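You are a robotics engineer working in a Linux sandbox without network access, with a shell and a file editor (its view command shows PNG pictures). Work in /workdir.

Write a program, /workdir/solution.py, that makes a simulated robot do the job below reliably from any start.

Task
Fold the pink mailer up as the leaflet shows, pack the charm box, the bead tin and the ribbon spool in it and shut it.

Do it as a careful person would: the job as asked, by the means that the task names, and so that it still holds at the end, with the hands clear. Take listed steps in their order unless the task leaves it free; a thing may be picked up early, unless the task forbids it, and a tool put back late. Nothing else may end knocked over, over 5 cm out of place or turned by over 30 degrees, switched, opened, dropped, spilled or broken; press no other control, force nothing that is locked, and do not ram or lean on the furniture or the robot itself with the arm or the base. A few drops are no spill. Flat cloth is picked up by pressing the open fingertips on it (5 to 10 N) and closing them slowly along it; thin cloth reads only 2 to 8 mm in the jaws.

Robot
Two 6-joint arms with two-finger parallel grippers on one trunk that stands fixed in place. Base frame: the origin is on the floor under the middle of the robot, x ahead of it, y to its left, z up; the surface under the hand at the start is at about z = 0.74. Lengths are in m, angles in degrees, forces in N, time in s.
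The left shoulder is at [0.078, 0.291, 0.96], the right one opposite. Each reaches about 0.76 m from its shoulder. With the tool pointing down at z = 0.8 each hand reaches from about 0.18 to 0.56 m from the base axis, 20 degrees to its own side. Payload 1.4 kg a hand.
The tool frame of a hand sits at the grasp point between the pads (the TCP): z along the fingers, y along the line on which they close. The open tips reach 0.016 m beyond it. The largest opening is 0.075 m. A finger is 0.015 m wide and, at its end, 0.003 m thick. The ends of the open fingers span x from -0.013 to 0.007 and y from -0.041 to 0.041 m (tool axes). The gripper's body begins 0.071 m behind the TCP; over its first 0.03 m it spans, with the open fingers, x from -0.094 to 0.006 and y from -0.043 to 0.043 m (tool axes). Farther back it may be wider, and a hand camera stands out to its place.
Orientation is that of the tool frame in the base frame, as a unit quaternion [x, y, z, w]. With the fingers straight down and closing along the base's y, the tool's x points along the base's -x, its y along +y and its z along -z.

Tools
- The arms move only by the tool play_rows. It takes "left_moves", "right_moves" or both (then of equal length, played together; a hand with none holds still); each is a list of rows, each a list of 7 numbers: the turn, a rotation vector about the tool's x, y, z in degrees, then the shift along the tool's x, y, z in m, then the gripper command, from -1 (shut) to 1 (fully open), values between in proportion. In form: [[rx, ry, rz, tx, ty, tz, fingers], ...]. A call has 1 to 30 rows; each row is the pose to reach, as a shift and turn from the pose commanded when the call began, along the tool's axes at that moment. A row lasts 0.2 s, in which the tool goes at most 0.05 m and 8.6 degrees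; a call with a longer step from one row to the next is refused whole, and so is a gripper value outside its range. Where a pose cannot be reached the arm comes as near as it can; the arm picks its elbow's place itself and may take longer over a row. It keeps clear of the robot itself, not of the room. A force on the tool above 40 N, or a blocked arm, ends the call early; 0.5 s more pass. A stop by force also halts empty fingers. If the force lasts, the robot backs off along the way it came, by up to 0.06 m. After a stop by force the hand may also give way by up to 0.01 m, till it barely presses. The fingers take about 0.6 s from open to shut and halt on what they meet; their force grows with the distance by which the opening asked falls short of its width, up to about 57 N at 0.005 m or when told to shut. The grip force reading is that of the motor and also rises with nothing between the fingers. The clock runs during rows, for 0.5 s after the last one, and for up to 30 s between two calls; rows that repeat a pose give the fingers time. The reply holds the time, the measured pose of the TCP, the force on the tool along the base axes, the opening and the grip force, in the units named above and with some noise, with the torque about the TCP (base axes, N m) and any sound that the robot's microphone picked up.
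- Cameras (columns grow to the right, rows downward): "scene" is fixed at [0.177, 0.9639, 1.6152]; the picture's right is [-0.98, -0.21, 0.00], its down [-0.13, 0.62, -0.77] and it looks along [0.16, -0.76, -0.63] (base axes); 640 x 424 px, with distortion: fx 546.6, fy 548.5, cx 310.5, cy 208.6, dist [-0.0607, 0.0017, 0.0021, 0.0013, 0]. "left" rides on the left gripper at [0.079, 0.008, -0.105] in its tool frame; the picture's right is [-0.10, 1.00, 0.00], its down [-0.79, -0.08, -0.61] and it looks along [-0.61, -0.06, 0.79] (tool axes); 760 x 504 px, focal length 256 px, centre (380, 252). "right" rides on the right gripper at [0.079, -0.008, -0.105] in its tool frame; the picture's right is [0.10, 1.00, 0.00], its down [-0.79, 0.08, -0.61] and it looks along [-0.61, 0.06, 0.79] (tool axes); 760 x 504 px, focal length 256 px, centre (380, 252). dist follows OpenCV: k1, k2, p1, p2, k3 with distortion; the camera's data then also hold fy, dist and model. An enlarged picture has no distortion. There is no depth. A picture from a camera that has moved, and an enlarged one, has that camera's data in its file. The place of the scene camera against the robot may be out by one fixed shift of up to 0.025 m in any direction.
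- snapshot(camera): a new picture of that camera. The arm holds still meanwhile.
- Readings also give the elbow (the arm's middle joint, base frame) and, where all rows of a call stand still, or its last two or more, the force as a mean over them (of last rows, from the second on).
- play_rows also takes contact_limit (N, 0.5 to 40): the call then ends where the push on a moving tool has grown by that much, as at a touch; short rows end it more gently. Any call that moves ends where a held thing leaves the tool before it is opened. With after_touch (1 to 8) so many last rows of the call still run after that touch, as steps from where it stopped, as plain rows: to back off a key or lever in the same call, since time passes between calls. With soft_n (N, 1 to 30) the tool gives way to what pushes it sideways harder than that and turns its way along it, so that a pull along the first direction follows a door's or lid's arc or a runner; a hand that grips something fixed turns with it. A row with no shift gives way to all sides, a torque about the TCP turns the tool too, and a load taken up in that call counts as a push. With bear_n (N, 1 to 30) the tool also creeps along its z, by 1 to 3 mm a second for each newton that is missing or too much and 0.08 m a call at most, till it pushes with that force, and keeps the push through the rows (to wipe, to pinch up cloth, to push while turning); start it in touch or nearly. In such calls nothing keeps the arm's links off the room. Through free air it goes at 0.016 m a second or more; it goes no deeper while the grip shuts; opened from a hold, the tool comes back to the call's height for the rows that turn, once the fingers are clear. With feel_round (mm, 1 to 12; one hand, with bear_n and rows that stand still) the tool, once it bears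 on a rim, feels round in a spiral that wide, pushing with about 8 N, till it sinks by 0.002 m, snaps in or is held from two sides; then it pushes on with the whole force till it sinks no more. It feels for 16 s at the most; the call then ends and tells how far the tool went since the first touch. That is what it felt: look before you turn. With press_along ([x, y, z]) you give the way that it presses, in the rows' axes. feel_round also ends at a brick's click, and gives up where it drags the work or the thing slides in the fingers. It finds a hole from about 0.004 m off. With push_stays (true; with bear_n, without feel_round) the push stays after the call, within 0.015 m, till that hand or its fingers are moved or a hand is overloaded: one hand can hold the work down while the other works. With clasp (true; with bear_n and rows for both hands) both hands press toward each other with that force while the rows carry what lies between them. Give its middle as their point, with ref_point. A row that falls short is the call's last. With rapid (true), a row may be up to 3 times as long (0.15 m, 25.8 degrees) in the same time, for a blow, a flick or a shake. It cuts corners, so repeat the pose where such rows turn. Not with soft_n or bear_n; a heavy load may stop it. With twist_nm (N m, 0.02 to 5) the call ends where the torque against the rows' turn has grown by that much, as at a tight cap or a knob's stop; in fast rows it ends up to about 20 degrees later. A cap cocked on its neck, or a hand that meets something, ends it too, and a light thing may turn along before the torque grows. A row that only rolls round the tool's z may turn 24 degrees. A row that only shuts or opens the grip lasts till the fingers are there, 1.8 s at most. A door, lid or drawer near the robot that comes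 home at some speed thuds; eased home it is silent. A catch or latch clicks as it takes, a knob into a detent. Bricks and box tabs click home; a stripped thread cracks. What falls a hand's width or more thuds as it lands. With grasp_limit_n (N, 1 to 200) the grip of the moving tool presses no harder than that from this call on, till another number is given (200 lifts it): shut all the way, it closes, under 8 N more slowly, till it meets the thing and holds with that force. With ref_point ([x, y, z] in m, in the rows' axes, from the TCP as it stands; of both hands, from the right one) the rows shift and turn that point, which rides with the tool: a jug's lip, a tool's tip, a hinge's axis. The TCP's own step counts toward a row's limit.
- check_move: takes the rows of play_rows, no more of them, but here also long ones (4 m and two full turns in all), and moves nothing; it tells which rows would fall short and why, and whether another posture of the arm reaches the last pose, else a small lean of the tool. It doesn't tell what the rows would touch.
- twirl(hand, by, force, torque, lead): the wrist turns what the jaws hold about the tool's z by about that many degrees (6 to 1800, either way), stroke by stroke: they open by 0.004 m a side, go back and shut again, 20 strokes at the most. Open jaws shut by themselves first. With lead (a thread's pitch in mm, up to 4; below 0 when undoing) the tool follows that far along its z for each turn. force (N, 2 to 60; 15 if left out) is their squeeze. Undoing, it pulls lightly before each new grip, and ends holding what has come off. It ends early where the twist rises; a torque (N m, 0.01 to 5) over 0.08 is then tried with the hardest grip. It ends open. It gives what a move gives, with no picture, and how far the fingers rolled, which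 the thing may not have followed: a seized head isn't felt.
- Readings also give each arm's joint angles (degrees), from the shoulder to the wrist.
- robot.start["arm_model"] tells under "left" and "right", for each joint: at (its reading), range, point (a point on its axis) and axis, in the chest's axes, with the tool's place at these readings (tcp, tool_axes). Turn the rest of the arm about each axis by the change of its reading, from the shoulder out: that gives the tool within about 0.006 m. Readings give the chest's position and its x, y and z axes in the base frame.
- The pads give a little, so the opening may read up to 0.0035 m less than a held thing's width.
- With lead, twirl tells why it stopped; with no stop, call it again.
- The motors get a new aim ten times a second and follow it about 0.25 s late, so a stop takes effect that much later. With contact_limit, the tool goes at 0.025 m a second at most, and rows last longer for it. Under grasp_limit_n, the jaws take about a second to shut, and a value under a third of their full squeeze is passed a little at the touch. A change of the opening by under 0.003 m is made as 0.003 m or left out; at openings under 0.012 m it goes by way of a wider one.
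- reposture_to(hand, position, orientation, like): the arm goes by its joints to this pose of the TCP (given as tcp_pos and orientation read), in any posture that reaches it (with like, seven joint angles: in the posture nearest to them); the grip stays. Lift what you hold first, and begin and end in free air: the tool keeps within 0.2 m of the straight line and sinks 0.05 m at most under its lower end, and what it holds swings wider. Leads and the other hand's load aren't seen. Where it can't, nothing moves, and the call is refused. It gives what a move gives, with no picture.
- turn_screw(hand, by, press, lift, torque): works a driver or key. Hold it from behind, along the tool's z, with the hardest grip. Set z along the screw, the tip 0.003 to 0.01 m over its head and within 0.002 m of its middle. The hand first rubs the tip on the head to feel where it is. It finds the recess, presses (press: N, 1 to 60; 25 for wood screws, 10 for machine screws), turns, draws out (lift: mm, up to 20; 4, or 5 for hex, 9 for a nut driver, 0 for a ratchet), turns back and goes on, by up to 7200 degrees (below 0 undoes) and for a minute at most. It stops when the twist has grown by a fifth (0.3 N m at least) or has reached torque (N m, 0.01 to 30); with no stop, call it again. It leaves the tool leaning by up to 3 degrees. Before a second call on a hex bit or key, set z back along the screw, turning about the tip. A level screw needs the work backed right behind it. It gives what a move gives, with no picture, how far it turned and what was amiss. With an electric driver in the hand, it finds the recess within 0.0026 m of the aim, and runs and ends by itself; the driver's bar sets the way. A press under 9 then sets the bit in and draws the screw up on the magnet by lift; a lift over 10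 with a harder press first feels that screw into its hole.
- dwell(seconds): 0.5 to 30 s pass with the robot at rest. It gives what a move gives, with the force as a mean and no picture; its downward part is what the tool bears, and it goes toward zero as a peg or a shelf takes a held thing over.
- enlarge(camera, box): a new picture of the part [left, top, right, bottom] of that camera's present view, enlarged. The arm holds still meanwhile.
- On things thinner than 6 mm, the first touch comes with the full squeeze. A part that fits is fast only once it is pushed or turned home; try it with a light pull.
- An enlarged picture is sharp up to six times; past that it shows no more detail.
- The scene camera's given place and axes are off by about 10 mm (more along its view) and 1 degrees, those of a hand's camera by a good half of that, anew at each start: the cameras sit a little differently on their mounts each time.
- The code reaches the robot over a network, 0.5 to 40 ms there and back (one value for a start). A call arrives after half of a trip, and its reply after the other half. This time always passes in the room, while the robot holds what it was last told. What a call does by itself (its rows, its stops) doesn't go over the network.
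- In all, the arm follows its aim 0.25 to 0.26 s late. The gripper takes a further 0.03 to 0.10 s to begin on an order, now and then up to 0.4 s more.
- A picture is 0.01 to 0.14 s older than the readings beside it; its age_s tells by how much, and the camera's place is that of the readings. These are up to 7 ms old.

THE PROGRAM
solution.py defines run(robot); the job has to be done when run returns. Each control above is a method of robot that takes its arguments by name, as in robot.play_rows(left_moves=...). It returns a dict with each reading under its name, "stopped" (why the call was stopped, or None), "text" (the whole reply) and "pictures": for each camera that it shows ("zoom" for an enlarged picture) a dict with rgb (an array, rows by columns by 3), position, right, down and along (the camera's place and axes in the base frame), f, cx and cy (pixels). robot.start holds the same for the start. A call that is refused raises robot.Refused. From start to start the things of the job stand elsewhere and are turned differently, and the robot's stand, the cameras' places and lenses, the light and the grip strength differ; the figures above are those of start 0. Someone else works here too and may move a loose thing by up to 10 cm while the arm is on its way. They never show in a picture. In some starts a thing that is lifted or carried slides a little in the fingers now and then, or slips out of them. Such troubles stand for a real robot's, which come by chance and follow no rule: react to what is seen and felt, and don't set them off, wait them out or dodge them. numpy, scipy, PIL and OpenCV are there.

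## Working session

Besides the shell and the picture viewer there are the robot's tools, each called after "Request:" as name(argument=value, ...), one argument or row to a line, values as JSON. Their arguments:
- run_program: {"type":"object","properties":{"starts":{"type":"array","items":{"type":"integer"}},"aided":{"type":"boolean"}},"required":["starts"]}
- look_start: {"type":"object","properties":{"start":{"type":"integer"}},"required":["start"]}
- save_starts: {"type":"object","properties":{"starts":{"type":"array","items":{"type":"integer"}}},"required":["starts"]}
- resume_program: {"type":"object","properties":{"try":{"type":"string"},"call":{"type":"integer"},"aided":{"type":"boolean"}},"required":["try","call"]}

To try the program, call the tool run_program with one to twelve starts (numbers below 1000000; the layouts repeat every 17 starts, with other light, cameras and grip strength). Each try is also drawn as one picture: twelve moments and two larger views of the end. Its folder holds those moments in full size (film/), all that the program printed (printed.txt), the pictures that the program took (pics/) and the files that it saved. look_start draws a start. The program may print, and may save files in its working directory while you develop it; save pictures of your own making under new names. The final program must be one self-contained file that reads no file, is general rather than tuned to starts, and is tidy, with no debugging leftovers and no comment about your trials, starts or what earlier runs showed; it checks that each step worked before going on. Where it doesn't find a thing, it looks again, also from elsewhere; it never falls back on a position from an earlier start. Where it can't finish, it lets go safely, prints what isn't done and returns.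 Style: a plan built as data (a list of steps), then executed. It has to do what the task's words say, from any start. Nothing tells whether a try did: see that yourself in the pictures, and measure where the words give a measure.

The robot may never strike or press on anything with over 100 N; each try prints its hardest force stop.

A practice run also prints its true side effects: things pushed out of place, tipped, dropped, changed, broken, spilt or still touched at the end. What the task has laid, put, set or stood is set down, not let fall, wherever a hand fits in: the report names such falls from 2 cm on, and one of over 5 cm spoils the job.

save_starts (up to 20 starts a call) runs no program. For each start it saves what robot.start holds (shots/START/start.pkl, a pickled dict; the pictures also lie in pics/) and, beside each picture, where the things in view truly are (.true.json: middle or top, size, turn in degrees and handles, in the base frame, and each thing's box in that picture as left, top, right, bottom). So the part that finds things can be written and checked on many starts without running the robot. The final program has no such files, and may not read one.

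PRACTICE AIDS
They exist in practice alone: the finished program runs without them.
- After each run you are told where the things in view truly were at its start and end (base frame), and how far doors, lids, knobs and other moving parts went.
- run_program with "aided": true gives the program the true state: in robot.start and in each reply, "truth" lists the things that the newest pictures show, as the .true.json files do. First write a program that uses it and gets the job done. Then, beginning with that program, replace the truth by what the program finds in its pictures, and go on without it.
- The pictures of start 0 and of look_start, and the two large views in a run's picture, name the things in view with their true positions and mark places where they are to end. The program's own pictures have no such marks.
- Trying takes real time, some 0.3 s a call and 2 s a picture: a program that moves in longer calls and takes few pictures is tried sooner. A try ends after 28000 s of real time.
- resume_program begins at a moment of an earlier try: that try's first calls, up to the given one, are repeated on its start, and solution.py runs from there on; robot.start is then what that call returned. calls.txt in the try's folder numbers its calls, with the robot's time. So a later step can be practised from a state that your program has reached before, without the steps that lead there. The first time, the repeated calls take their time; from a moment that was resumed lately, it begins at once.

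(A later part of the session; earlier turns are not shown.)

```bash
cd /workdir; ls; wc -l src/*.py dev/*.py; cat src/a_geom.py src/b_arm.py
```

```text
ba0.py
cal0.py
cal1.py
cal2.py
dev
dry.sh
fr.py
geo0.py
lg.sh
mont.py
old
pics
rect0.py
runs
shots
solution.py
src
start0
t_guess.py
   122 src/a_geom.py
   247 src/b_arm.py
    53 src/c_box.py
    96 src/c_vision.py
   106 src/d_blank.py
    21 src/f_items.py
   219 src/g_bench.py
   288 src/h_fold.py
    95 src/i_pack.py
    95 src/j_shut.py
    81 src/z_plan.py
    72 dev/bot.py
    71 dev/dry.py
   108 dev/dv.py
     5 dev/ed.py
   181 dev/ex.py
    22 dev/fit_body.py
    33 dev/fit_body2.py
    23 dev/fit_body3.py
    42 dev/fit_body4.py
    52 dev/kin.py
    23 dev/layouts.py
    45 dev/pin.py
   134 dev/plan.py
    29 dev/reach.py
    56 dev/vis0.py
  2319 total
from collections import Counter, namedtuple
from itertools import product

import cv2
import numpy as np
from scipy.ndimage import map_coordinates
from scipy.optimize import least_squares
from scipy.spatial.transform import Rotation

SIDES = ("left", "right")
SIGN = {"left": 1, "right": -1}
OTHER = {"left": "right", "right": "left"}
TABLE = 0.740
X, Y, Z = np.eye(3)


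class Trouble(Exception):
    """A step did not come out as it should."""


# ---------------------------------------------------------------- geometry

def unit(v):
    v = np.asarray(v, float)
    return v / np.linalg.norm(v)


def sin(degrees):
    return np.sin(np.radians(degrees))


def cos(degrees):
    return np.cos(np.radians(degrees))


def blend(x, xs, rows):
    """Rows given at xs, interpolated at x."""
    return np.array([np.interp(x, xs, column) for column in np.transpose(rows)])


def pose(R=None, p=(0, 0, 0)):
    T = np.eye(4)
    if R is not None:
        T[:3, :3] = R
    T[:3, 3] = p
    return T


def inv(T):
    return pose(T[:3, :3].T, -T[:3, :3].T @ T[:3, 3])


def app(T, points):
    return np.asarray(points, float) @ T[:3, :3].T + T[:3, 3]


def app_each(poses, point):
    return (np.asarray(poses) @ np.r_[point, 1])[:, :3]


def rot(axis, degrees):
    x, y, z = unit(axis)
    K = np.array([[0, -z, y], [z, 0, -x], [-y, x, 0]])
    return np.eye(3) + sin(degrees) * K + (1 - cos(degrees)) * K @ K


def about(point, axis, degrees):
    R = rot(axis, degrees)
    return pose(R, point - R @ np.asarray(point, float))


def rotvec(R):
    return Rotation.from_matrix(R).as_rotvec()


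def nudge(v):
    """The pose of a turn v[:3] (degrees) and a shift v[3:] (mm)."""
    return pose(Rotation.from_rotvec(v[:3], degrees=True).as_matrix(), np.asarray(v[3:]) / 1000)


def frame(z, x):
    """Axes with the given z, and an x as near the given one as may be."""
    z, x = unit(z), np.asarray(x, float)
    x = unit(x - z * (x @ z))
    return np.column_stack([x, np.cross(z, x), z])


def between(A, B, t):
    turn = Rotation.from_rotvec(t * rotvec(A[:3, :3].T @ B[:3, :3])).as_matrix()
    return pose(A[:3, :3] @ turn, A[:3, 3] + t * (B[:3, 3] - A[:3, 3]))


def apart(A, B):
    """Distance and angle between two poses."""
    return np.linalg.norm(A[:3, 3] - B[:3, 3]), np.degrees(np.linalg.norm(rotvec(A[:3, :3].T @ B[:3, :3])))


def shifted(T, by):
    return pose(None, by) @ T


def back(T, distance):
    return T @ pose(None, (0, 0, -distance))


def bearing(v):
    return np.degrees(np.arctan2(v[1], v[0]))


def on_table(x, y, yaw):
    return pose(rot(Z, yaw), (x, y, TABLE))


def heading(T):
    return bearing(T[:, 0])


def downward(p, yaw=0.0, pitch=0.0, roll=0.0):
    """A tool pose with the fingers down, then leant forward (pitch) and to the left (roll), and turned."""
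    return pose(rot(Z, yaw) @ rot(Y, -pitch) @ rot(X, roll) @ frame(-Z, -X), p)


# ---------------------------------------------------------------- arms

JOINTS = [0, 1, 3, 4, 5, 6]
WRIST = (-0.044, 0, -0.167)                                 # places in the tool's axes
TIP = (0, 0, 0.016)
BULGES = [(0.084, 0, -0.118), (-0.078, 0, -0.085), WRIST]
PLATE = (0.175, 0.86)                                       # x and z of the upper front edge of the plate under the arms
JOINT_LAG = np.array([0.2, 0.75, 0.55, 0.45, 0.45, 0.38])   # degrees by which friction holds each joint back
STIFFNESS = np.array([80, 80, 80, 10, 10, 10])              # N m per radian
MOST_GIVE = (0.114, 18.5)                                   # with more than this (m, degrees) an arm counts as blocked
BACKLASH = np.array([0.16, 0.03, 0.0, 0.0, 0.0, 0.05])      # degrees by which each link trails its motor
# Expected spread of what is calibrated: camera mount, arm base, joint zeros, sag per N m.
SPREAD = np.array([0.8, 0.8, 0.8, 8, 8, 14, 0.3, 0.3, 0.3, 5, 5, 3, 1, 1, 1.5, 2, 1.5, 1, 0.1, 0.15, 0.4, 0.4])


class Arm:
    """Kinematics of one arm, with the difference between where it reads and where it truly is."""

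    def __init__(self, start, side):
        model = start["arm_model"][side]
        chest = pose(None, (0, 0, start["chest position"][2]))
        self.side = side
        self.rest = np.array(model["at"])[JOINTS]
        self.limits = np.array(model["range"])[JOINTS]
        self.points = app(chest, np.array(model["point"])[JOINTS])
        self.axes = np.array([unit(a) for a in np.array(model["axis"])[JOINTS]])
        self.tool = pose(frame(model["tool_axes"][2], model["tool_axes"][0]), app(chest, model["tcp"]))
        self.command = self.reading(start)
        picture = Picture(start["pictures"][side])
        self.given_mount, self.focal, self.centre = inv(self.command) @ picture.pose, picture.focal, picture.centre
        self.q = self.wanted = self.solve(self.command, self.rest)[0]
        self.lead = np.zeros(6)
        self.push = np.zeros(3)
        self.trailing = np.zeros(6)
        self.opening = start[side + "_gripper_width"]
        self.calibrate(np.zeros(len(SPREAD)))

    def calibrate(self, values):
        self.values = values
        self.mount = self.given_mount @ nudge(values[:6])
        self.base = pose(None, self.points[0]) @ nudge(values[6:12]) @ pose(None, -self.points[0])
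        self.zeros = values[12:18]
        self.sag = np.r_[0, values[18:22], 0]

    def reading(self, reply):
        return pose(Rotation.from_quat(reply[self.side + "_orientation"]).as_matrix(), reply[self.side + "_tcp_pos"])

    def chain(self, q):
        """The tool's pose, and a point and the direction of each joint's axis."""
        T, points, axes = np.eye(4), [], []
        for point, axis, turn in zip(self.points, self.axes, q - self.rest):
            points.append(app(T, point))
            axes.append(T[:3, :3] @ axis)
            T = T @ about(point, axis, turn)
        return T @ self.tool, np.array(points), np.array(axes)

    def solve(self, T, q):
        """Joint angles near q that read as the pose T, and by how much they miss it."""
        q = np.array(q, float)
        for _ in range(30):
            now, points, axes = self.chain(q)
            miss = np.r_[T[:3, 3] - now[:3, 3], 0.2 * rotvec(T[:3, :3] @ now[:3, :3].T)]
            if np.linalg.norm(miss) < 2e-5:
                break
            J = np.vstack([np.cross(axes, now[:3, 3] - points).T, 0.2 * axes.T])
            step = np.linalg.solve(J.T @ J + 1e-5 * np.eye(6), J.T @ miss)
            q += np.degrees(step * min(1, 0.4 / np.abs(step).max()))
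            q[2] = np.clip(q[2], 1, 178)
        return q, np.linalg.norm(miss)

    def weight(self, q):
        """The torque that the links' weight puts on each joint."""
        T, points, axes = self.chain(q)
        middles = np.vstack([(points[1:4] + points[2:5]) / 2, app(T, [(-0.044, 0, -0.15), (-0.035, 0, -0.085)])])
        pull = np.outer([1.4, 1.0, 0.45, 0.4, 0.7], -9.8 * Z)
        torques = np.einsum("jlk,jk->jl", np.cross(middles[None] - points[:, None], pull[None]), axes)
        return (torques * np.triu(np.ones((6, 5)), -1)).sum(1)

    def true_pose(self, q, trailing=0.0, weight=None):
        weight = self.weight(q) if weight is None else weight
        return self.base @ self.chain(q + self.zeros + self.sag * weight - BACKLASH * trailing)[0]

    def joints_for(self, T, near):
        """The readings at which the tool truly has the pose T, and the degrees left to the nearest joint stop."""
        q, miss = self.solve(inv(self.base) @ T, near + self.zeros)
        q = q - self.zeros - self.sag * self.weight(q)
        room = np.minimum(q - self.limits[:, 0], self.limits[:, 1] - q)
        room[2] -= 15
        return q, (room.min() if miss < 1e-3 else -90.0)

    def give(self, q, force):
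        """The degrees by which the joints give way when the fingertips push with this force."""
        T, points, axes = self.chain(q)
        return np.degrees(np.cross(axes, app(T, TIP) - points) @ force / STIFFNESS)

    def felt(self):
        """The force with which the fingertips push, as the joints' give tells it."""
        T, points, axes = self.chain(self.q)
        levers = np.cross(axes, app(T, TIP) - points) / (STIFFNESS * JOINT_LAG)[:, None]
        return self.push + np.linalg.lstsq(levers, np.radians(self.wanted - self.q) / JOINT_LAG, rcond=None)[0]

    def posture(self, T):
        swivel = bearing(app(T, WRIST) - self.points[0]) * self.axes[0, 2]
        return self.joints_for(T, np.array([swivel, 30, 100, 50, 90, 0]))

    def room(self, T):
        """The degrees left to the nearest joint stop, or the millimetres between the hand and the robot's own plate."""
        x, _, z = app(T, BULGES).T
        return min(self.posture(T)[1], 1000 * np.hypot(np.maximum(x - PLATE[0], 0), np.maximum(z - PLATE[1], 0)).min() - 20)

    def swing(self, goals):
        """Poses on the way to each goal in turn along which the joints turn evenly."""
        path, q = [], self.wanted
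        for goal in goals:
            before, q = q, self.posture(goal)[0]
            count = int(np.abs(q - before).max() / 12) + 1
            path += [self.true_pose(before + (q - before) * k / count) for k in range(1, count)] + [goal]
        return path

    @property
    def pose(self):
        return self.true_pose(self.q, self.trailing)

    @property
    def aim(self):
        return self.true_pose(self.wanted)


class Rig:
    """The robot, moved in true poses of the tools."""

    def __init__(self, robot):
        self.robot = robot
        self.reply = robot.start
        self.clicks = 0
        self.arms = {side: Arm(robot.start, side) for side in SIDES}

    def call(self, name, **arguments):
        reply = getattr(self.robot, name)(**arguments)
        if "clock" in reply:
            self.reply = reply
            self.clicks += sum(line.count("click") for line in reply["text"].splitlines() if line.startswith("heard"))
            for arm in self.arms.values():
                arm.q = arm.solve(arm.reading(reply), np.array(reply[arm.side + "_joint angles"])[JOINTS])[0]
        return reply

    def width(self, side):
        return self.reply[side + "_gripper_width"]

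    def plan_rows(self, arm, path, pushes, step):
        """For each row on the way through the poses of path: joints wanted, their lead, the push and the command."""
        rows, last, q, lead, pushed, command = [], arm.aim, arm.wanted, arm.lead, arm.push, arm.command
        for goal, push in zip(path, np.broadcast_to(pushes, (len(path), 3))):
            distance, angle = apart(last, goal)
            change = np.linalg.norm(push - pushed)
            count = int(np.ceil(max((distance + 0.002 * change) / step, (angle + change) / min(6.0, 400 * step), 1e-3)))
            for t in np.arange(1, count + 1) / count:
                new, room = arm.joints_for(between(last, goal, t), q)
                if room < -6:
                    raise Trouble(f"the {arm.side} hand cannot reach {np.round(goal[:3, 3], 3)}")
                force = pushed + t * (push - pushed)
                lead = np.clip(lead + 2 * (new - q), -JOINT_LAG, JOINT_LAG)
                q = new
                force = force / max(1, *np.divide(apart(arm.chain(q)[0], arm.chain(q + arm.give(q, force))[0]), MOST_GIVE))
                before, command = command, arm.chain(q + lead + arm.give(q, force))[0]
                parts = int(max(np.divide(apart(before, command), (0.045, 8)))) + 1
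                rows += [(q, lead, force, between(before, command, (k + 1) / parts)) for k in range(parts)]
            last, pushed = goal, push
        return rows

    def move(self, paths, pushes=None, step=0.03, opening=None, linger=0, carrying=False, **options):
        """Take the hands along their paths (side: poses), pushing as told (side: forces). The other keeps on as it is."""
        plans = {side: [(arm.wanted, arm.lead, arm.push, arm.command)] for side, arm in self.arms.items()}
        for side, path in paths.items():
            plans[side] = self.plan_rows(self.arms[side], np.reshape(path, (-1, 4, 4)), (pushes or {}).get(side, 0.0), step)
            if opening is not None:
                self.arms[side].opening = opening
        count = max(map(len, plans.values())) + linger
        for plan in plans.values():
            plan += plan[-1:] * (count - len(plan))
        for first in range(0, count, 30):
            parts = {side: plan[first:first + 30] for side, plan in plans.items()}
            for _ in range(3):
                stopped = self.play(parts, options)
                if not stopped:
                    break
                if carrying or "left the tool" not in stopped:
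                    raise Trouble(stopped)
                parts = self.rest_of(parts)

    def play(self, parts, options):
        moves = {side + "_moves": self.as_rows(self.arms[side], part) for side, part in parts.items()}
        check = self.call("check_move", **moves)["text"]
        if "fall short" in check:
            raise Trouble(check)
        stopped = self.call("play_rows", **moves, **options)["stopped"]
        for side, part in parts.items():
            self.note_command(self.arms[side], part, stopped)
        return stopped

    def rest_of(self, parts):
        """The rows that are left after a stop, led up to from the present commands."""
        misses = [[np.dot(apart(self.arms[side].chain(row[0])[0], self.arms[side].command), (1, 0.002)) for row in part]
                  for side, part in parts.items()]
        first, rest = np.sum(misses, axis=0).argmin(), {}
        for side, part in parts.items():
            *state, command = part[first]
            lead_in = [(*state, between(self.arms[side].command, command, t)) for t in (0.25, 0.5, 0.75)]
            rest[side] = (lead_in + part[first:])[-30:]
        return rest

    @staticmethod
    def as_rows(arm, part):
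        fingers = float(np.clip(arm.opening / 0.0375 - 1, -1, 1))
        steps = [inv(arm.command) @ row[-1] for row in part]
        return [[*np.degrees(rotvec(T[:3, :3])).tolist(), *T[:3, 3].tolist(), fingers] for T in steps]

    def note_command(self, arm, part, stopped):
        """After a stop the robot takes the measured pose for its command."""
        if stopped:
            arm.wanted, arm.lead, arm.push, arm.command = arm.q, np.zeros(6), np.zeros(3), arm.reading(self.reply)
        else:
            arm.wanted, arm.lead, arm.push, arm.command = part[-1]
        arm.trailing = arm.lead / JOINT_LAG

    def go(self, side, path, push=0.0, **options):
        self.move({side: path}, {side: push}, **options)

    def travel(self, side, goals, **options):
        self.go(side, self.arms[side].swing(np.reshape(goals, (-1, 4, 4))), **options)

    def fingers(self, side, opening, **options):
        arm = self.arms[side]
        self.go(side, arm.aim, arm.push, opening=opening, linger=2, **options)
        return self.width(side)

    def look(self, side, box=None):
        """A picture from a hand's camera, with the calibrated pose of that camera."""
        if box is None:
            picture = Picture(self.call("snapshot", camera=side)["pictures"][side])
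        else:
            picture = Picture(self.call("enlarge", camera=side, box=box)["pictures"]["zoom"])
        arm = self.arms[side]
        picture.pose = arm.pose @ arm.mount
        return picture
```

```bash
cd /workdir; cat src/c_box.py src/c_vision.py src/d_blank.py src/f_items.py
```

```text
# ---------------------------------------------------------------- the mailer
# Its axes: origin on the table under the middle of its floor, x from the front wall to the lid, y to the left.

CARD = 0.003


def mirrored(half):
    return half + [(x, -y) for x, y in half[::-1]]


def make_panels():
    """For each panel: its parent, its crease, and its corners in the flat blank, counter-clockwise."""
    table = [("floor", None, (0, 0), (1, 0), mirrored([(59, 93.3), (-59, 93.3)])),
             ("front wall", "floor", (-59, 0), (-1, 0), mirrored([(-59, 90), (-120.8, 90)])),
             ("back wall", "floor", (59, 0), (1, 0), mirrored([(121.5, 90), (59, 90)])),
             ("lid", "back wall", (122.2, 0), (1, 0), mirrored([(234, 82.3), (122.2, 82.3)])),
             ("tuck flap", "lid", (234, 0), (1, 0), mirrored([(291, 56.8), (286, 69), (272.2, 76.7), (234, 76.7)]))]
    ear = [(61.4, 90), (118.7, 90), (116.8, 118.5), (103, 143.4), (65.4, 143.4)]
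    for side, s in SIGN.items():
        for name, parent, crease, corners in (
                ("front ear", "front wall", (-90, 90), [(-x, y) for x, y in ear[::-1]]),
                ("back ear", "back wall", (90, 90), ear),
                ("outer wall", "floor", (0, 93.3), [(-59.8, 93.3), (59.8, 93.3), (59.8, 156.3), (-59.8, 156.3)]),
                ("wall top", side + " outer wall", (0, 156.3), [(-56, 156.3), (56, 156.3), (56, 163.3), (-56, 163.3)]),
                ("inner wall", side + " wall top", (0, 163.3), [(-55.6, 163.3), (55.6, 163.3), (52.8, 222.3), (-52.8, 222.3)]),
                ("lid wing", "lid", (175, 82.3), [(122.5, 82.3), (227.6, 82.3), (209.4, 134.7), (171.4, 134.7), (153.2, 123.5),
                                                  (137.6, 110.4), (127.2, 96.8)])):
            table.append((f"{side} {name}", parent, (crease[0], s * crease[1]), (0, s), [(x, s * y) for x, y in corners[::s]]))
    return {name: Panel(parent, crease, out, corners) for name, parent, crease, out, corners in table}


class Panel:
    """Its own axes: origin in the middle of its crease, x away from the crease, z out of its inner face."""

    def __init__(self, parent, crease, out, corners):
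        self.parent = parent
        self.flat = pose(frame(Z, (*out, 0)), (*np.divide(crease, 1000), CARD / 2))
        self.corners = app(inv(self.flat), np.c_[np.divide(corners, 1000), np.full(len(corners), CARD / 2)])


PANELS = make_panels()


def fold(angles):
    """The pose of each panel in the mailer's axes, with the creases at these angles (0 where none is given).
    The angle "tipped" is that by which the whole has tipped over the crease of its back wall."""
    poses, moved = {}, {None: about(PANELS["back wall"].flat[:3, 3], Y, angles.get("tipped", 0.0))}
    for name, panel in PANELS.items():
        poses[name] = moved[panel.parent] @ panel.flat @ pose(rot(Y, -angles.get(name, 0.0)))
        moved[name] = poses[name] @ inv(panel.flat)
    return poses


# ---------------------------------------------------------------- pictures

class Picture:
    def __init__(self, data):
        self.rgb = np.asarray(data["rgb"])
        self.pose = pose(frame(data["along"], data["right"]), data["position"])
        self.focal = np.array([data["f"], data.get("fy", data["f"])])
        self.centre = np.array([data["cx"], data["cy"]])
        self.distortion = data.get("dist")
        smooth = cv2.GaussianBlur(self.rgb.astype(np.float32), (0, 0), 0.7)
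        self.light = smooth.mean(2)
        self.colour = smooth / self.white(smooth)
        red, green, blue = np.moveaxis(self.colour, 2, 0)
        self.pinkness = red + blue - 2 * green

    def white(self, smooth):
        """The colour of the table top, which is the commonest pale thing."""
        pixels = smooth[::4, ::4].reshape(-1, 3) + 1
        pale = pixels[(np.abs(np.log(pixels[:, 0] / pixels[:, 1]) - 0.05) < 0.15) & (pixels[:, 1] > 90)]
        if len(pale) < 200:
            return np.array([200.0, 190.0, 172.0], np.float32)
        return np.median(pale[pale[:, 1] >= np.median(pale[:, 1])], axis=0)

    def pink(self):
        red, green, blue = np.moveaxis(np.log(self.colour + 0.02), 2, 0)
        return (red - green > 0.17) & (red - green < 0.8) & (blue - green > 0.02) & (red > -1.2)

    def pale(self):
        red, green, blue = np.moveaxis(np.log(self.colour + 0.02), 2, 0)
        return (np.abs(red - green) < 0.12) & (np.abs(blue - green) < 0.2) & (green > -0.6)

    def project(self, points, camera=None):
        """Pixels of points; those behind the camera come out far off the picture."""
        local = app(inv(self.pose if camera is None else camera), points)
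        x, y = np.moveaxis(local[..., :2] / np.maximum(local[..., 2:], 1e-4), -1, 0)
        if self.distortion is not None:
            k1, k2, p1, p2, k3 = self.distortion
            r = np.minimum(x * x + y * y, 1.0)
            scale = 1 + r * (k1 + r * (k2 + r * k3))
            x, y = x * scale + 2 * p1 * x * y + p2 * (r + 2 * x * x), y * scale + 2 * p2 * x * y + p1 * (r + 2 * y * y)
        return self.centre + self.focal * np.stack([x, y], -1)

    def from_above(self, image, T, xs, ys):
        """The image spread over the grid xs, ys of the plane z = 0 of the pose T; zero outside the view."""
        grid = np.stack([*np.meshgrid(xs, ys), np.zeros((len(ys), len(xs)))], -1)
        pixels = np.clip(self.project(app(T, grid)), -50, 5000).astype(np.float32)
        return cv2.remap(image.astype(np.float32), pixels, None, cv2.INTER_LINEAR)


def find_fingertips(pictures):
    """Directions to both fingertips in the camera's axes, from enlarged pictures with different backgrounds."""
    light = np.max([p.light / np.percentile(p.light, 70) for p in pictures], axis=0)
    dark = light < (np.percentile(light, 5) + np.percentile(light, 50)) / 2
    count, labels, stats, _ = cv2.connectedComponentsWithStats(dark.astype(np.uint8))
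    fingers = sorted(range(1, count), key=lambda i: -stats[i, cv2.CC_STAT_AREA])[:2]
    if len(fingers) < 2 or min(stats[fingers, cv2.CC_STAT_AREA]) < 1500:
        raise Trouble("a hand's camera does not show its fingertips")
    focal, centre, tips = pictures[0].focal, pictures[0].centre, []
    for finger in fingers:
        rows, columns = np.nonzero(labels == finger)
        tip = np.array([columns[rows < rows.min() + 0.006 * focal[0]].mean(), rows.min()])
        tips.append((tip - centre) / focal)
    return np.array(sorted(tips, key=lambda tip: tip[0]))


def edge_marks(corners, spacing=0.004):
    """Points along the sides of a closed outline, and the direction of the side at each."""
    points, directions = [], []
    for a, b in zip(corners, np.roll(corners, -1, axis=0)):
        length = np.linalg.norm(b - a)
        if length >= 0.005:
            count = max(1, int((length - 0.003) / spacing))
            along = 0.0015 + (np.arange(count) + 0.5) / count * (length - 0.003)
            points += [a + (b - a) * t / length for t in along]
            directions += [(b - a) / length] * count
    return np.array(points), np.array(directions)


def find_edges(picture, camera, points, directions, outward, reach):
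    """Search across each edge point for the end of the pink: which were found, where, and the edge's normal."""
    pixels = picture.project(points, camera)
    tangent = picture.project(points + 1e-4 * directions, camera) - pixels
    normal = tangent[:, ::-1] * (-1, 1) / (np.linalg.norm(tangent, axis=1, keepdims=True) + 1e-12)
    normal *= np.sign(((picture.project(points + 1e-4 * outward, camera) - pixels) * normal).sum(1, keepdims=True))
    offsets = np.arange(-reach - 3, reach + 3.1, 0.5)
    where = np.moveaxis(pixels[:, None] + normal[:, None] * offsets[:, None], -1, 0)[::-1]
    pinkness = map_coordinates(picture.pinkness, where, order=1, cval=np.nan)
    green = map_coordinates(picture.colour[..., 1], where, order=1)
    drop = np.nan_to_num(pinkness[:, :-6] - pinkness[:, 6:], nan=-1.0)
    index, best = np.arange(len(points)), drop[:, 3:-3].argmax(1) + 3
    before, peak, after = (drop[index, best + k] for k in (-1, 0, 1))
    fine = np.clip(0.5 * (before - after) / np.minimum(before - 2 * peak + after, -1e-6), -1, 1)
    found = (peak > 0.1) & (green[index, np.minimum(best + 14, len(offsets) - 1)] > 0.45)
    return found, pixels + normal * (offsets[best + 3] + 0.5 * fine)[:, None], normal


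# ---------------------------------------------------------------- the flat blank

HALF_OUTLINE = np.array([
    (-110, 0), (-111.5, 5.4), (-115.3, 9.3), (-120.8, 10.8), (-120.8, 90), (-118.7, 90), (-116.8, 118.5), (-103, 143.4),
    (-65.4, 143.4), (-61.4, 139), (-59.8, 139), (-59.8, 156.3), (-55.9, 156.3), (-52.8, 222.3), (52.8, 222.3),
    (55.9, 156.3), (59.8, 156.3), (59.8, 139), (61.4, 139), (65.4, 143.4), (103, 143.4), (116.8, 118.5), (118.7, 90),
    (120.8, 90), (122.5, 82), (127.2, 96.8), (137.6, 110.4), (153.2, 123.5), (171.4, 134.7), (209.4, 134.7),
    (227.6, 82.3), (234.8, 82.3), (234.8, 76.8), (272.2, 76.6), (280.8, 73.3), (288.3, 65.6), (291, 56.8), (291, 0)]) / 1000
OUTLINE = np.vstack([HALF_OUTLINE, (HALF_OUTLINE * (1, -1))[-2:0:-1]])


def match_outline(pictures, vote, outline, yaws):
    """The pose on the table at which the outline best encloses the votes for it, and how well it does (up to 1)."""
    cell = 0.005
    xs, ys = np.arange(-0.2, 1.1, cell), np.arange(-0.9, 0.8, cell)
    votes = np.clip(sum(p.from_above(vote(p), on_table(0, 0, 0), xs, ys) for p in pictures), -1, 1)
    half, best = int(np.linalg.norm(outline, axis=1).max() / cell) + 8, (-1, None)
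    for yaw in yaws:
        shape = np.zeros((2 * half + 1, 2 * half + 1), np.float32)
        cv2.fillPoly(shape, [np.round(outline @ rot(Z, yaw)[:2, :2].T / cell + half).astype(np.int32)], 1)
        pattern = 2 * shape - cv2.dilate(shape, np.ones((13, 13)))
        _, score, _, (i, j) = cv2.minMaxLoc(cv2.matchTemplate(votes, pattern, cv2.TM_CCORR) / np.abs(pattern).sum())
        if score > best[0]:
            best = score, on_table(xs[i + half], ys[j + half], yaw)
    return best[1], best[0]


def find_blank(pictures):
    return match_outline(pictures, lambda p: p.pink() * 1.0 - p.pale(), OUTLINE, range(-180, 180, 3))


def fit_flat(picture, mailer):
    """The camera's pose in the axes of the flat blank, from its outline; None if that is not seen well."""
    points, directions = edge_marks(np.c_[OUTLINE, np.full(len(OUTLINE), CARD)])
    outward, camera = np.cross(Z, directions), inv(mailer) @ picture.pose
    for reach in (45, 45, 35, 25, 18, 12, 6, 4, 3):
        found, edges, normals = find_edges(picture, camera, points, directions, outward, reach)

        def misses(v):
            across = ((picture.project(points[found], camera @ nudge(v)) - edges[found]) * normals[found]).sum(1)
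            return np.r_[across, v * (0.5, 0.5, 0.5, 0.03, 0.03, 0.03)]

        fit = least_squares(misses, np.zeros(6), loss="cauchy", f_scale=reach / 5, x_scale=(1, 1, 1, 4, 4, 4), max_nfev=25)
        camera = camera @ nudge(fit.x)
    return camera if (np.abs(fit.fun[:-6]) < 0.7).sum() > 140 else None


# ---------------------------------------------------------------- calibration

TIP_BOX = [260, 150, 500, 290]
TIP_OPENING = 0.06
TIP_MARKS = np.array([(0.004, side * (TIP_OPENING / 2 + 0.0015), 0.016) for side in (-1, 1)])


def viewing_poses(arm, mailer, count):
    """Varied poses low over the blank from which the hand's camera sees it, in an order that is short to travel."""
    draw, poses = np.random.default_rng(0).uniform, []
    for _ in range(4000):
        T = downward(app(mailer, draw((-0.12, -0.2, 0.07), (0.15, 0.2, 0.15))), *draw((-90, -15, -40), (90, 35, 40)))
        camera, sight = app(T, (0.079, 0, -0.105)), T[:3, :3] @ (-0.4, 0, 0.9)
        seen = camera + sight * (TABLE - camera[2]) / sight[2]
        clear = min(camera[0], app(T, (-0.044, 0, -0.2))[0]) > 0.21
        if clear and np.linalg.norm(seen - app(mailer, (0.04, 0, 0))) < 0.13 and arm.room(T) > 10:
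            poses.append(T)
        if len(poses) == count:
            break
    ordered = [arm.aim]
    while poses:
        ordered.append(poses.pop(np.argmin([np.dot(apart(ordered[-1], T), (1, 0.004)) for T in poses])))
    return ordered[1:]


def calibrate(rig, side, mailer, count=14):
    """Fit the arm and its camera to views of the flat blank. Returns the blank's pose, as fitted along with them."""
    arm, views, close_ups = rig.arms[side], [], []
    for i, T in enumerate(viewing_poses(arm, mailer, count)):
        rig.go(side, T, opening=TIP_OPENING, linger=2)
        camera = fit_flat(rig.look(side), mailer)
        if camera is not None:
            views.append((arm.q, arm.trailing, arm.weight(arm.q), camera))
        if i % 4 == 1:
            close_ups.append(rig.look(side, TIP_BOX))
    if len(views) < count / 2:
        raise Trouble(f"the {side} camera does not see the blank well")
    tips = find_fingertips(close_ups)
    marks = TIP_MARKS + np.outer((-0.5, 0.5), Y) * (rig.width(side) - TIP_OPENING)

    def blank(v):
        return mailer @ nudge((0, 0, v[-3], v[-2], v[-1], 0))

    def misses(v):
        arm.calibrate(v[:-3] * SPREAD)
        rows = []
        for q, trailing, weight, camera in views:
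            error = inv(arm.true_pose(q, trailing, weight)) @ blank(v) @ camera @ inv(arm.mount)
            rows += [error[:3, 3] / 0.0007, np.degrees(rotvec(error[:3, :3])) / 0.12]
        local = app(inv(arm.mount), marks)
        rows.append((local[:, :2] / local[:, 2:] - tips).ravel() / 0.001)
        return np.concatenate(rows + [v[:-3], v[-3:] * ((0.1, 0.01, 0.01) if side == "right" else (10, 5, 5))])

    fit = least_squares(misses, np.r_[arm.values / SPREAD, 0, 0, 0], method="lm", max_nfev=300)
    fit = least_squares(misses, fit.x, loss="soft_l1", f_scale=1.5, max_nfev=8)
    arm.calibrate(fit.x[:-3] * SPREAD)
    return blank(fit.x)


# ---------------------------------------------------------------- the tray and what is to be packed

TRAY_HALF, TRAY_FLOOR, ITEM_HEIGHT = np.array([0.145, 0.06]), 0.004, 0.017
# Length, width (across which it is gripped), its place across the box, the hand's greatest lean there.
Item = namedtuple("Item", "length width round slot most_lean")
ITEMS = {"charm box": Item(0.044, 0.056, False, -0.05, 45),
         "bead tin": Item(0.048, 0.048, True, -0.003, 42),
         "ribbon spool": Item(0.05, 0.05, True, 0.048, 22)}


def rectangle(half_x, half_y):
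    return np.array([(-half_x, -half_y), (half_x, -half_y), (half_x, half_y), (-half_x, half_y)])


def find_tray(pictures):
    def vote(picture):
        return (picture.colour[..., 1] < 0.45) * 1.0 - picture.pale()

    return match_outline(pictures, vote, rectangle(*TRAY_HALF), range(-90, 90, 3))
```

```bash
cd /workdir; cat src/g_bench.py src/z_plan.py
```

```text
# ---------------------------------------------------------------- what the hands can do to the mailer

PARKED = {"left": downward((0.28, 0.33, 0.97)), "right": downward((0.28, -0.45, 0.97))}

# Where on the table the arms do each step best: x, y, heading, and what of the mailer lies flat meanwhile.
CROSS, BOX = rectangle(0.06, 0.222), rectangle(0.065, 0.095)
STATIONS = {"pry": (0.375, -0.195, -26, OUTLINE),
            "fold": (0.375, -0.12, -65, OUTLINE[OUTLINE[:, 0] > -0.06]),
            "right ears": (0.365, -0.195, -11, CROSS),
            "left ears": (0.36, -0.195, -3, CROSS),
            "right side": (0.362, -0.195, 4, CROSS),
            "left side": (0.368, -0.185, -2, BOX),
            "pack": (0.335, -0.045, -4, rectangle(0.1, 0.125)),
            "wings": (0.34, -0.08, 10, BOX),
            "shut": (0.47, -0.1, -10, BOX)}


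def grip(x, y, lean, flip):
    """The tool's pose in a panel's axes, with its tips at x, y. Without lean (toward y) they point at the crease."""
    z = np.array([-cos(lean), sin(lean), 0])
    R = np.column_stack([np.cross(flip * Z, z), flip * Z, z])
    return pose(R, np.array([x, y, 0]) - R @ TIP)


class Bench(Rig):
    """The robot at the mailer, whose pose is self.M. Points, directions and forces are given in the mailer's axes."""

    def __init__(self, robot):
        super().__init__(robot)
        self.M, self.angles = None, {}
        self.holder = None                        # the hand that holds the mailer down, and its force
        self.busy = dict.fromkeys(SIDES, False)   # the hands that are at the mailer
        self.tray, self.edge = None, None         # the tray's pose, and an x at which there is table for certain
        self.tries, self.attempt = Counter(), 0

    def demand(self, condition, otherwise):
        if not condition:
            raise Trouble(otherwise)

    def perform(self, step):
        self.attempt = self.tries[step.what]
        try:
            step.action(self)
        except (Trouble, self.robot.Refused) as trouble:
            print(f"Trouble in the step '{step.what}': {trouble}")
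            self.stand_off()
        if self.M is not None:
            self.see(step.outcome)

    def angle(self, name):
        return self.angles.get(name, 0.0)

    def vec(self, v):
        return np.asarray(v, float) @ self.M[:3, :3].T

    def panel(self, name, changes=None):
        """A panel's pose in the mailer's axes, with some creases at other angles than they have now."""
        return fold({**self.angles, **(changes or {})})[name]

    def place(self, name, changes=None, M=None):
        return (self.M if M is None else M) @ self.panel(name, changes)

    def hand(self, point, z, x, at=TIP):
        """The tool's pose that has its point `at` on `point`, its z along z and its x about along x."""
        R = frame(z, x)
        return self.M @ pose(R, np.asarray(point, float) - R @ at)

    def off(self, T, by):
        return shifted(T, self.vec(by))

    # looking

    def viewpoint(self, side, target, offsets):
        """A pose from which the camera faces the target: from the first offset (back, outward, up) that is in easy reach."""
        arm, best = self.arms[side], (-np.inf, None)
        for ahead, aside, up in offsets:
            sight = np.array([ahead, -SIGN[side] * aside, -up])
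            for swivel in (0, 30, 60):
                R = frame(sight, rot(Z, SIGN[side] * swivel) @ (sight * (-1, -1, 0))) @ rot(Y, 14)
                T = pose(R, target - sight - R @ arm.mount[:3, 3])
                room = min(arm.room(T), 500 * (T[0, 3] - 0.2))
                if room > 12:
                    return T
                best = max(best, (room, T), key=lambda pair: pair[0])
        return best[1]

    def lookout(self, side):
        return self.viewpoint(side, app(self.M, (0.04, 0, 0.04)), product((0.13, 0.2, 0.07), (0.26, 0.33), (0.31, 0.26)))

    def see(self, outcome=None):
        """Bring the free hands to their lookouts and find the mailer's pose and its creases' angles anew.
        The outcome holds the angles that creases have been meant to take since the last look."""
        free = [side for side in SIDES if not self.busy[side]]
        self.move({side: self.arms[side].swing([self.lookout(side)]) for side in free}, step=0.04, linger=1)
        around = np.vstack([self.outline(), self.outline(outcome)])
        self.estimate([self.look_at(side, around) for side in free], outcome or {})

    def glance(self, side):
        """Make sure, from where the hand is, that the mailer has not been moved in the meantime."""
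        if not any(self.busy.values()) and not in_place(self.look(side), self.M, self.angles):
            raise Trouble("the mailer has been moved")

    def outline(self, changes=None):
        return np.vstack([app(self.M @ T, PANELS[name].corners) for name, T in fold({**self.angles, **(changes or {})}).items()])

    def look_at(self, side, points, margin=0.04):
        """A picture enlarged to the surroundings of these points."""
        arm = self.arms[side]
        local = app(inv(arm.pose @ arm.mount), points)
        depth = np.maximum(local[:, 2:], 0.05)
        pixels, pad = arm.centre + arm.focal * local[:, :2] / depth, arm.focal * margin / depth
        low, high = (pixels - pad).min(0), (pixels + pad).max(0)
        half = arm.centre * min(1, ((high - low) / 2 / arm.centre).max())
        middle = np.clip((low + high) / 2, half, 2 * arm.centre - half)
        return self.look(side, np.r_[middle - half, middle + half].astype(int).tolist())

    def estimate(self, pictures, outcome):
        self.M, self.angles = track(pictures, self.M, self.angles, outcome)

    # moving

    def clear(self, M, outline):
        """The pose M, as much farther to the right as it takes for the outline to stay clear of the tray."""
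        points = edge_marks(np.c_[outline, 0 * outline[:, 0]])[0]
        while np.linalg.norm(np.maximum(np.abs(app(inv(self.tray) @ M, points)[:, :2]) - TRAY_HALF, 0), axis=1).min() < 0.012:
            M = shifted(M, -0.005 * Y)
        return M

    def station(self, name):
        x, y, yaw, outline = STATIONS[name]
        return self.clear(on_table(max(x, self.edge + (0.1 if name == "pry" else 0.055)), y, yaw), outline)

    def is_at(self, name, distance=0.02, angle=6):
        return max(np.divide(apart(self.M, self.station(name)), (distance, angle))) < 1

    def route(self, name):
        goal = self.station(name)
        count = int(max(np.divide(apart(self.M, goal), (0.04, 12)))) + 1
        return [self.clear(between(self.M, goal, (k + 1) / count), STATIONS[name][3]) for k in range(count)]

    def carry(self, station):
        """Slide the mailer to a station with the hands that are at it."""
        if self.is_at(station, 0.006, 2):
            return
        way, held = self.route(station), {side: inv(self.M) @ self.arms[side].aim for side in SIDES if self.busy[side]}
        self.move({side: [M @ G for M in [self.M, *way]] for side, G in held.items()}, dict.fromkeys(held, -1 * Z), step=0.025, linger=1)
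        self.M = way[-1]
        if self.holder:
            self.press(self.holder[0], self.arms[self.holder[0]].aim, self.holder[1])

    def approach(self, side, goals, opening):
        """Bring a hand up to the mailer. The other one, unless it is at work there, makes room."""
        goals = {side: np.reshape(goals, (-1, 4, 4))}
        if not self.busy[OTHER[side]]:
            goals[OTHER[side]] = [PARKED[OTHER[side]]]
        self.arms[side].opening = opening
        self.move({side: self.arms[side].swing(poses) for side, poses in goals.items()}, linger=1)
        self.glance(side)
        self.busy[side] = True

    def leave(self, side, path, **options):
        self.go(side, path, **options)
        self.busy[side] = False
        if self.holder and self.holder[0] == side:
            self.holder = None

    def press(self, side, T, force):
        """Hold the mailer down with the hand at this pose."""
        self.go(side, T, -force * Z, step=0.015, linger=1)
        self.holder = side, force

    def work(self, side, path, pushes=0.0, opening=None, **options):
        """Move one hand, pushing as told; a hand that holds the mailer down leans against that push."""
        if opening is not None:
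            self.arms[side].opening = opening
        path = np.reshape(path, (-1, 4, 4))
        paths, pushes = {side: path}, {side: self.vec(np.broadcast_to(pushes, (len(path), 3)))}
        if self.holder and self.holder[0] != side:
            other, force = self.holder
            paths[other], pushes[other] = self.arms[other].aim, -force * Z - 0.5 * pushes[side][-1] * (1, 1, 0)
        self.move(paths, pushes, **options)

    def insist(self, side, path, most):
        """Go through the poses one by one, each time with the force that the hand felt last, up to a limit."""
        for T in path:
            force = self.arms[side].felt() @ self.M[:3, :3]
            self.work(side, T, force * min(1, most / (np.linalg.norm(force) + 1e-9)), step=0.015)

    def pinch(self, side, name, G, run_up=0.05, opening=0.04):
        T = self.place(name) @ G
        early = shifted(back(T, run_up + 0.02), 0.03 * Z)
        self.approach(side, [early] * int(self.arms[side].room(early) > 3) + [back(T, run_up)], opening)
        self.go(side, T, step=0.02, linger=1)
        self.demand(0.0012 < self.fingers(side, 0) < 0.005, f"the {side} hand has missed the {name}")

    def let_go(self, side, run_up=0.07, opening=0.04):
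        arm = self.arms[side]
        self.go(side, arm.aim)
        self.fingers(side, opening)
        self.leave(side, back(arm.aim, run_up))

    def stand_off(self):
        """Take the hands off whatever they are at, out along their fingers and up."""
        for side in sorted(SIDES, key=lambda side: bool(self.holder) and self.holder[0] == side):
            arm = self.arms[side]
            if not self.busy[side]:
                continue
            self.go(side, arm.pose)
            if self.width(side) > 0.001:
                self.fingers(side, min(self.width(side) + 0.02, 0.075))
            for distance, rise in ((0.06, 0.05), (0.06, 0.0), (0.03, 0.03), (0.0, 0.0)):
                try:
                    out = back(arm.aim, distance)
                    self.leave(side, [out, shifted(out, rise * Z)])
                    break
                except Trouble:
                    continue


# ---------------------------------------------------------------- the job

class Job(Folding, Packing, Shutting):

    def __init__(self, robot):
        super().__init__(robot)
        self.packed = {}

    def survey(self):
        """Find the blank and the tray, and calibrate both arms on the blank."""
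        self.move({side: self.arms[side].swing([PARKED[side]]) for side in SIDES}, linger=1)
        pictures = [Picture(p) for p in self.robot.start["pictures"].values()]
        mailer, score = find_blank(pictures)
        for side in ("right", "left"):
            mailer = calibrate(self, side, mailer)
            self.travel(side, PARKED[side])
        self.M, self.edge = mailer, app(mailer, np.c_[OUTLINE, 0 * OUTLINE[:, 0]])[:, 0].min()
        self.find_tray()

    def find_tray(self):
        self.travel("left", self.viewpoint("left", np.array([0.42, 0.14, TABLE]), [(0.14, 0.1, 0.38), (0.1, 0.1, 0.33)]), linger=1)
        self.tray, score = find_tray([self.look("left")])


def ears(side, angle):
    return {f"{side} {end} ear": angle for end in ("front", "back")}


def side_wall(side):
    return {**ears(side, 90), side + " outer wall": 90, side + " wall top": 81, side + " inner wall": 99}


# What a step is, how it is done, the creases' angles that it should leave, and whether it is done (or no longer needed).
Step = namedtuple("Step", "what action outcome done tries", defaults=(4,))

PLAN = [
    Step("find the mailer", Job.survey, {}, lambda job: job.tray is not None),
    Step("slide the blank between the hands", Job.slide, {},
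         lambda job: job.angle("back wall") > 8 or job.is_at("pry", 0.018, 6), 8),
    Step("pry the front of the blank up", Job.pry, {"back wall": 16, "tipped": 16},
         lambda job: job.angle("back wall") > 8, 5),
    Step("start the back crease", Job.tip_up, {"back wall": 48, "tipped": 48},
         lambda job: job.angle("back wall") > 32),
    Step("fold the front wall up", Job.fold_front, {"tipped": 0, "back wall": 44, "front wall": 85},
         lambda job: job.angle("front wall") > 70),
    Step("fold the back wall up", Job.fold_back, {"back wall": 80, "lid": -21},
         lambda job: job.angle("back wall") > 56),
    Step("turn the mailer square to the robot", Job.turn_round, {},
         lambda job: job.side_is_up("left") or job.is_at("right ears", 0.06, 22)),
    *(Step(f"fold the {side} ears in", lambda job, side=side: job.fold_ears(side), ears(side, 98),
           lambda job, side=side: all(map(job.ear_is_in, ears(side, 0)))) for side in ("right", "left")),
    Step("stand both walls upright", Job.straighten, {"front wall": 88, "back wall": 81},
         lambda job: job.side_is_up("right") or (job.angle("back wall") > 74 and job.angle("front wall") > 85 and job.is_at("right side"))),
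    *(Step(f"roll the {side} side wall over and lock it", lambda job, side=side: job.fold_side(side),
           {**side_wall(side), "front wall": 89, "back wall": 90},
           lambda job, side=side: job.side_is_up(side)) for side in ("right", "left")),
    Step("bring the box to the tray", Job.fetch_box, {}, lambda job: job.packed or job.is_at("pack")),
    *(Step(f"pack the {name}", lambda job, name=name: job.pack(name), {}, lambda job, name=name: name in job.packed, 6)
      for name in ITEMS),
    Step("fold the lid's wings in", Job.fold_wings, {"lid": 32, **dict.fromkeys(WINGS, 86)}, Job.wings_are_in),
    Step("tuck the flap in", Job.tuck, {"lid": 65, "tuck flap": 104}, Job.flap_is_in),
    Step("press the lid home", Job.press_lid, {"lid": 91, "tuck flap": 89}, lambda job: job.angle("lid") > 86),
]


def work_through(job):
    """Do the first step that is not done yet, look at what has come of it, and so on."""
    while True:
        step = next((step for step in PLAN if not step.done(job)), None)
        if step is None:
            print("The mailer is folded, packed and shut.")
            return
        if job.tries[step.what] == step.tries:
            print(f"Not done: {step.what}, and the steps after it.")
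            return
        job.tries[step.what] += 1
        job.perform(step)


def run(robot):
    work_through(Job(robot))
```

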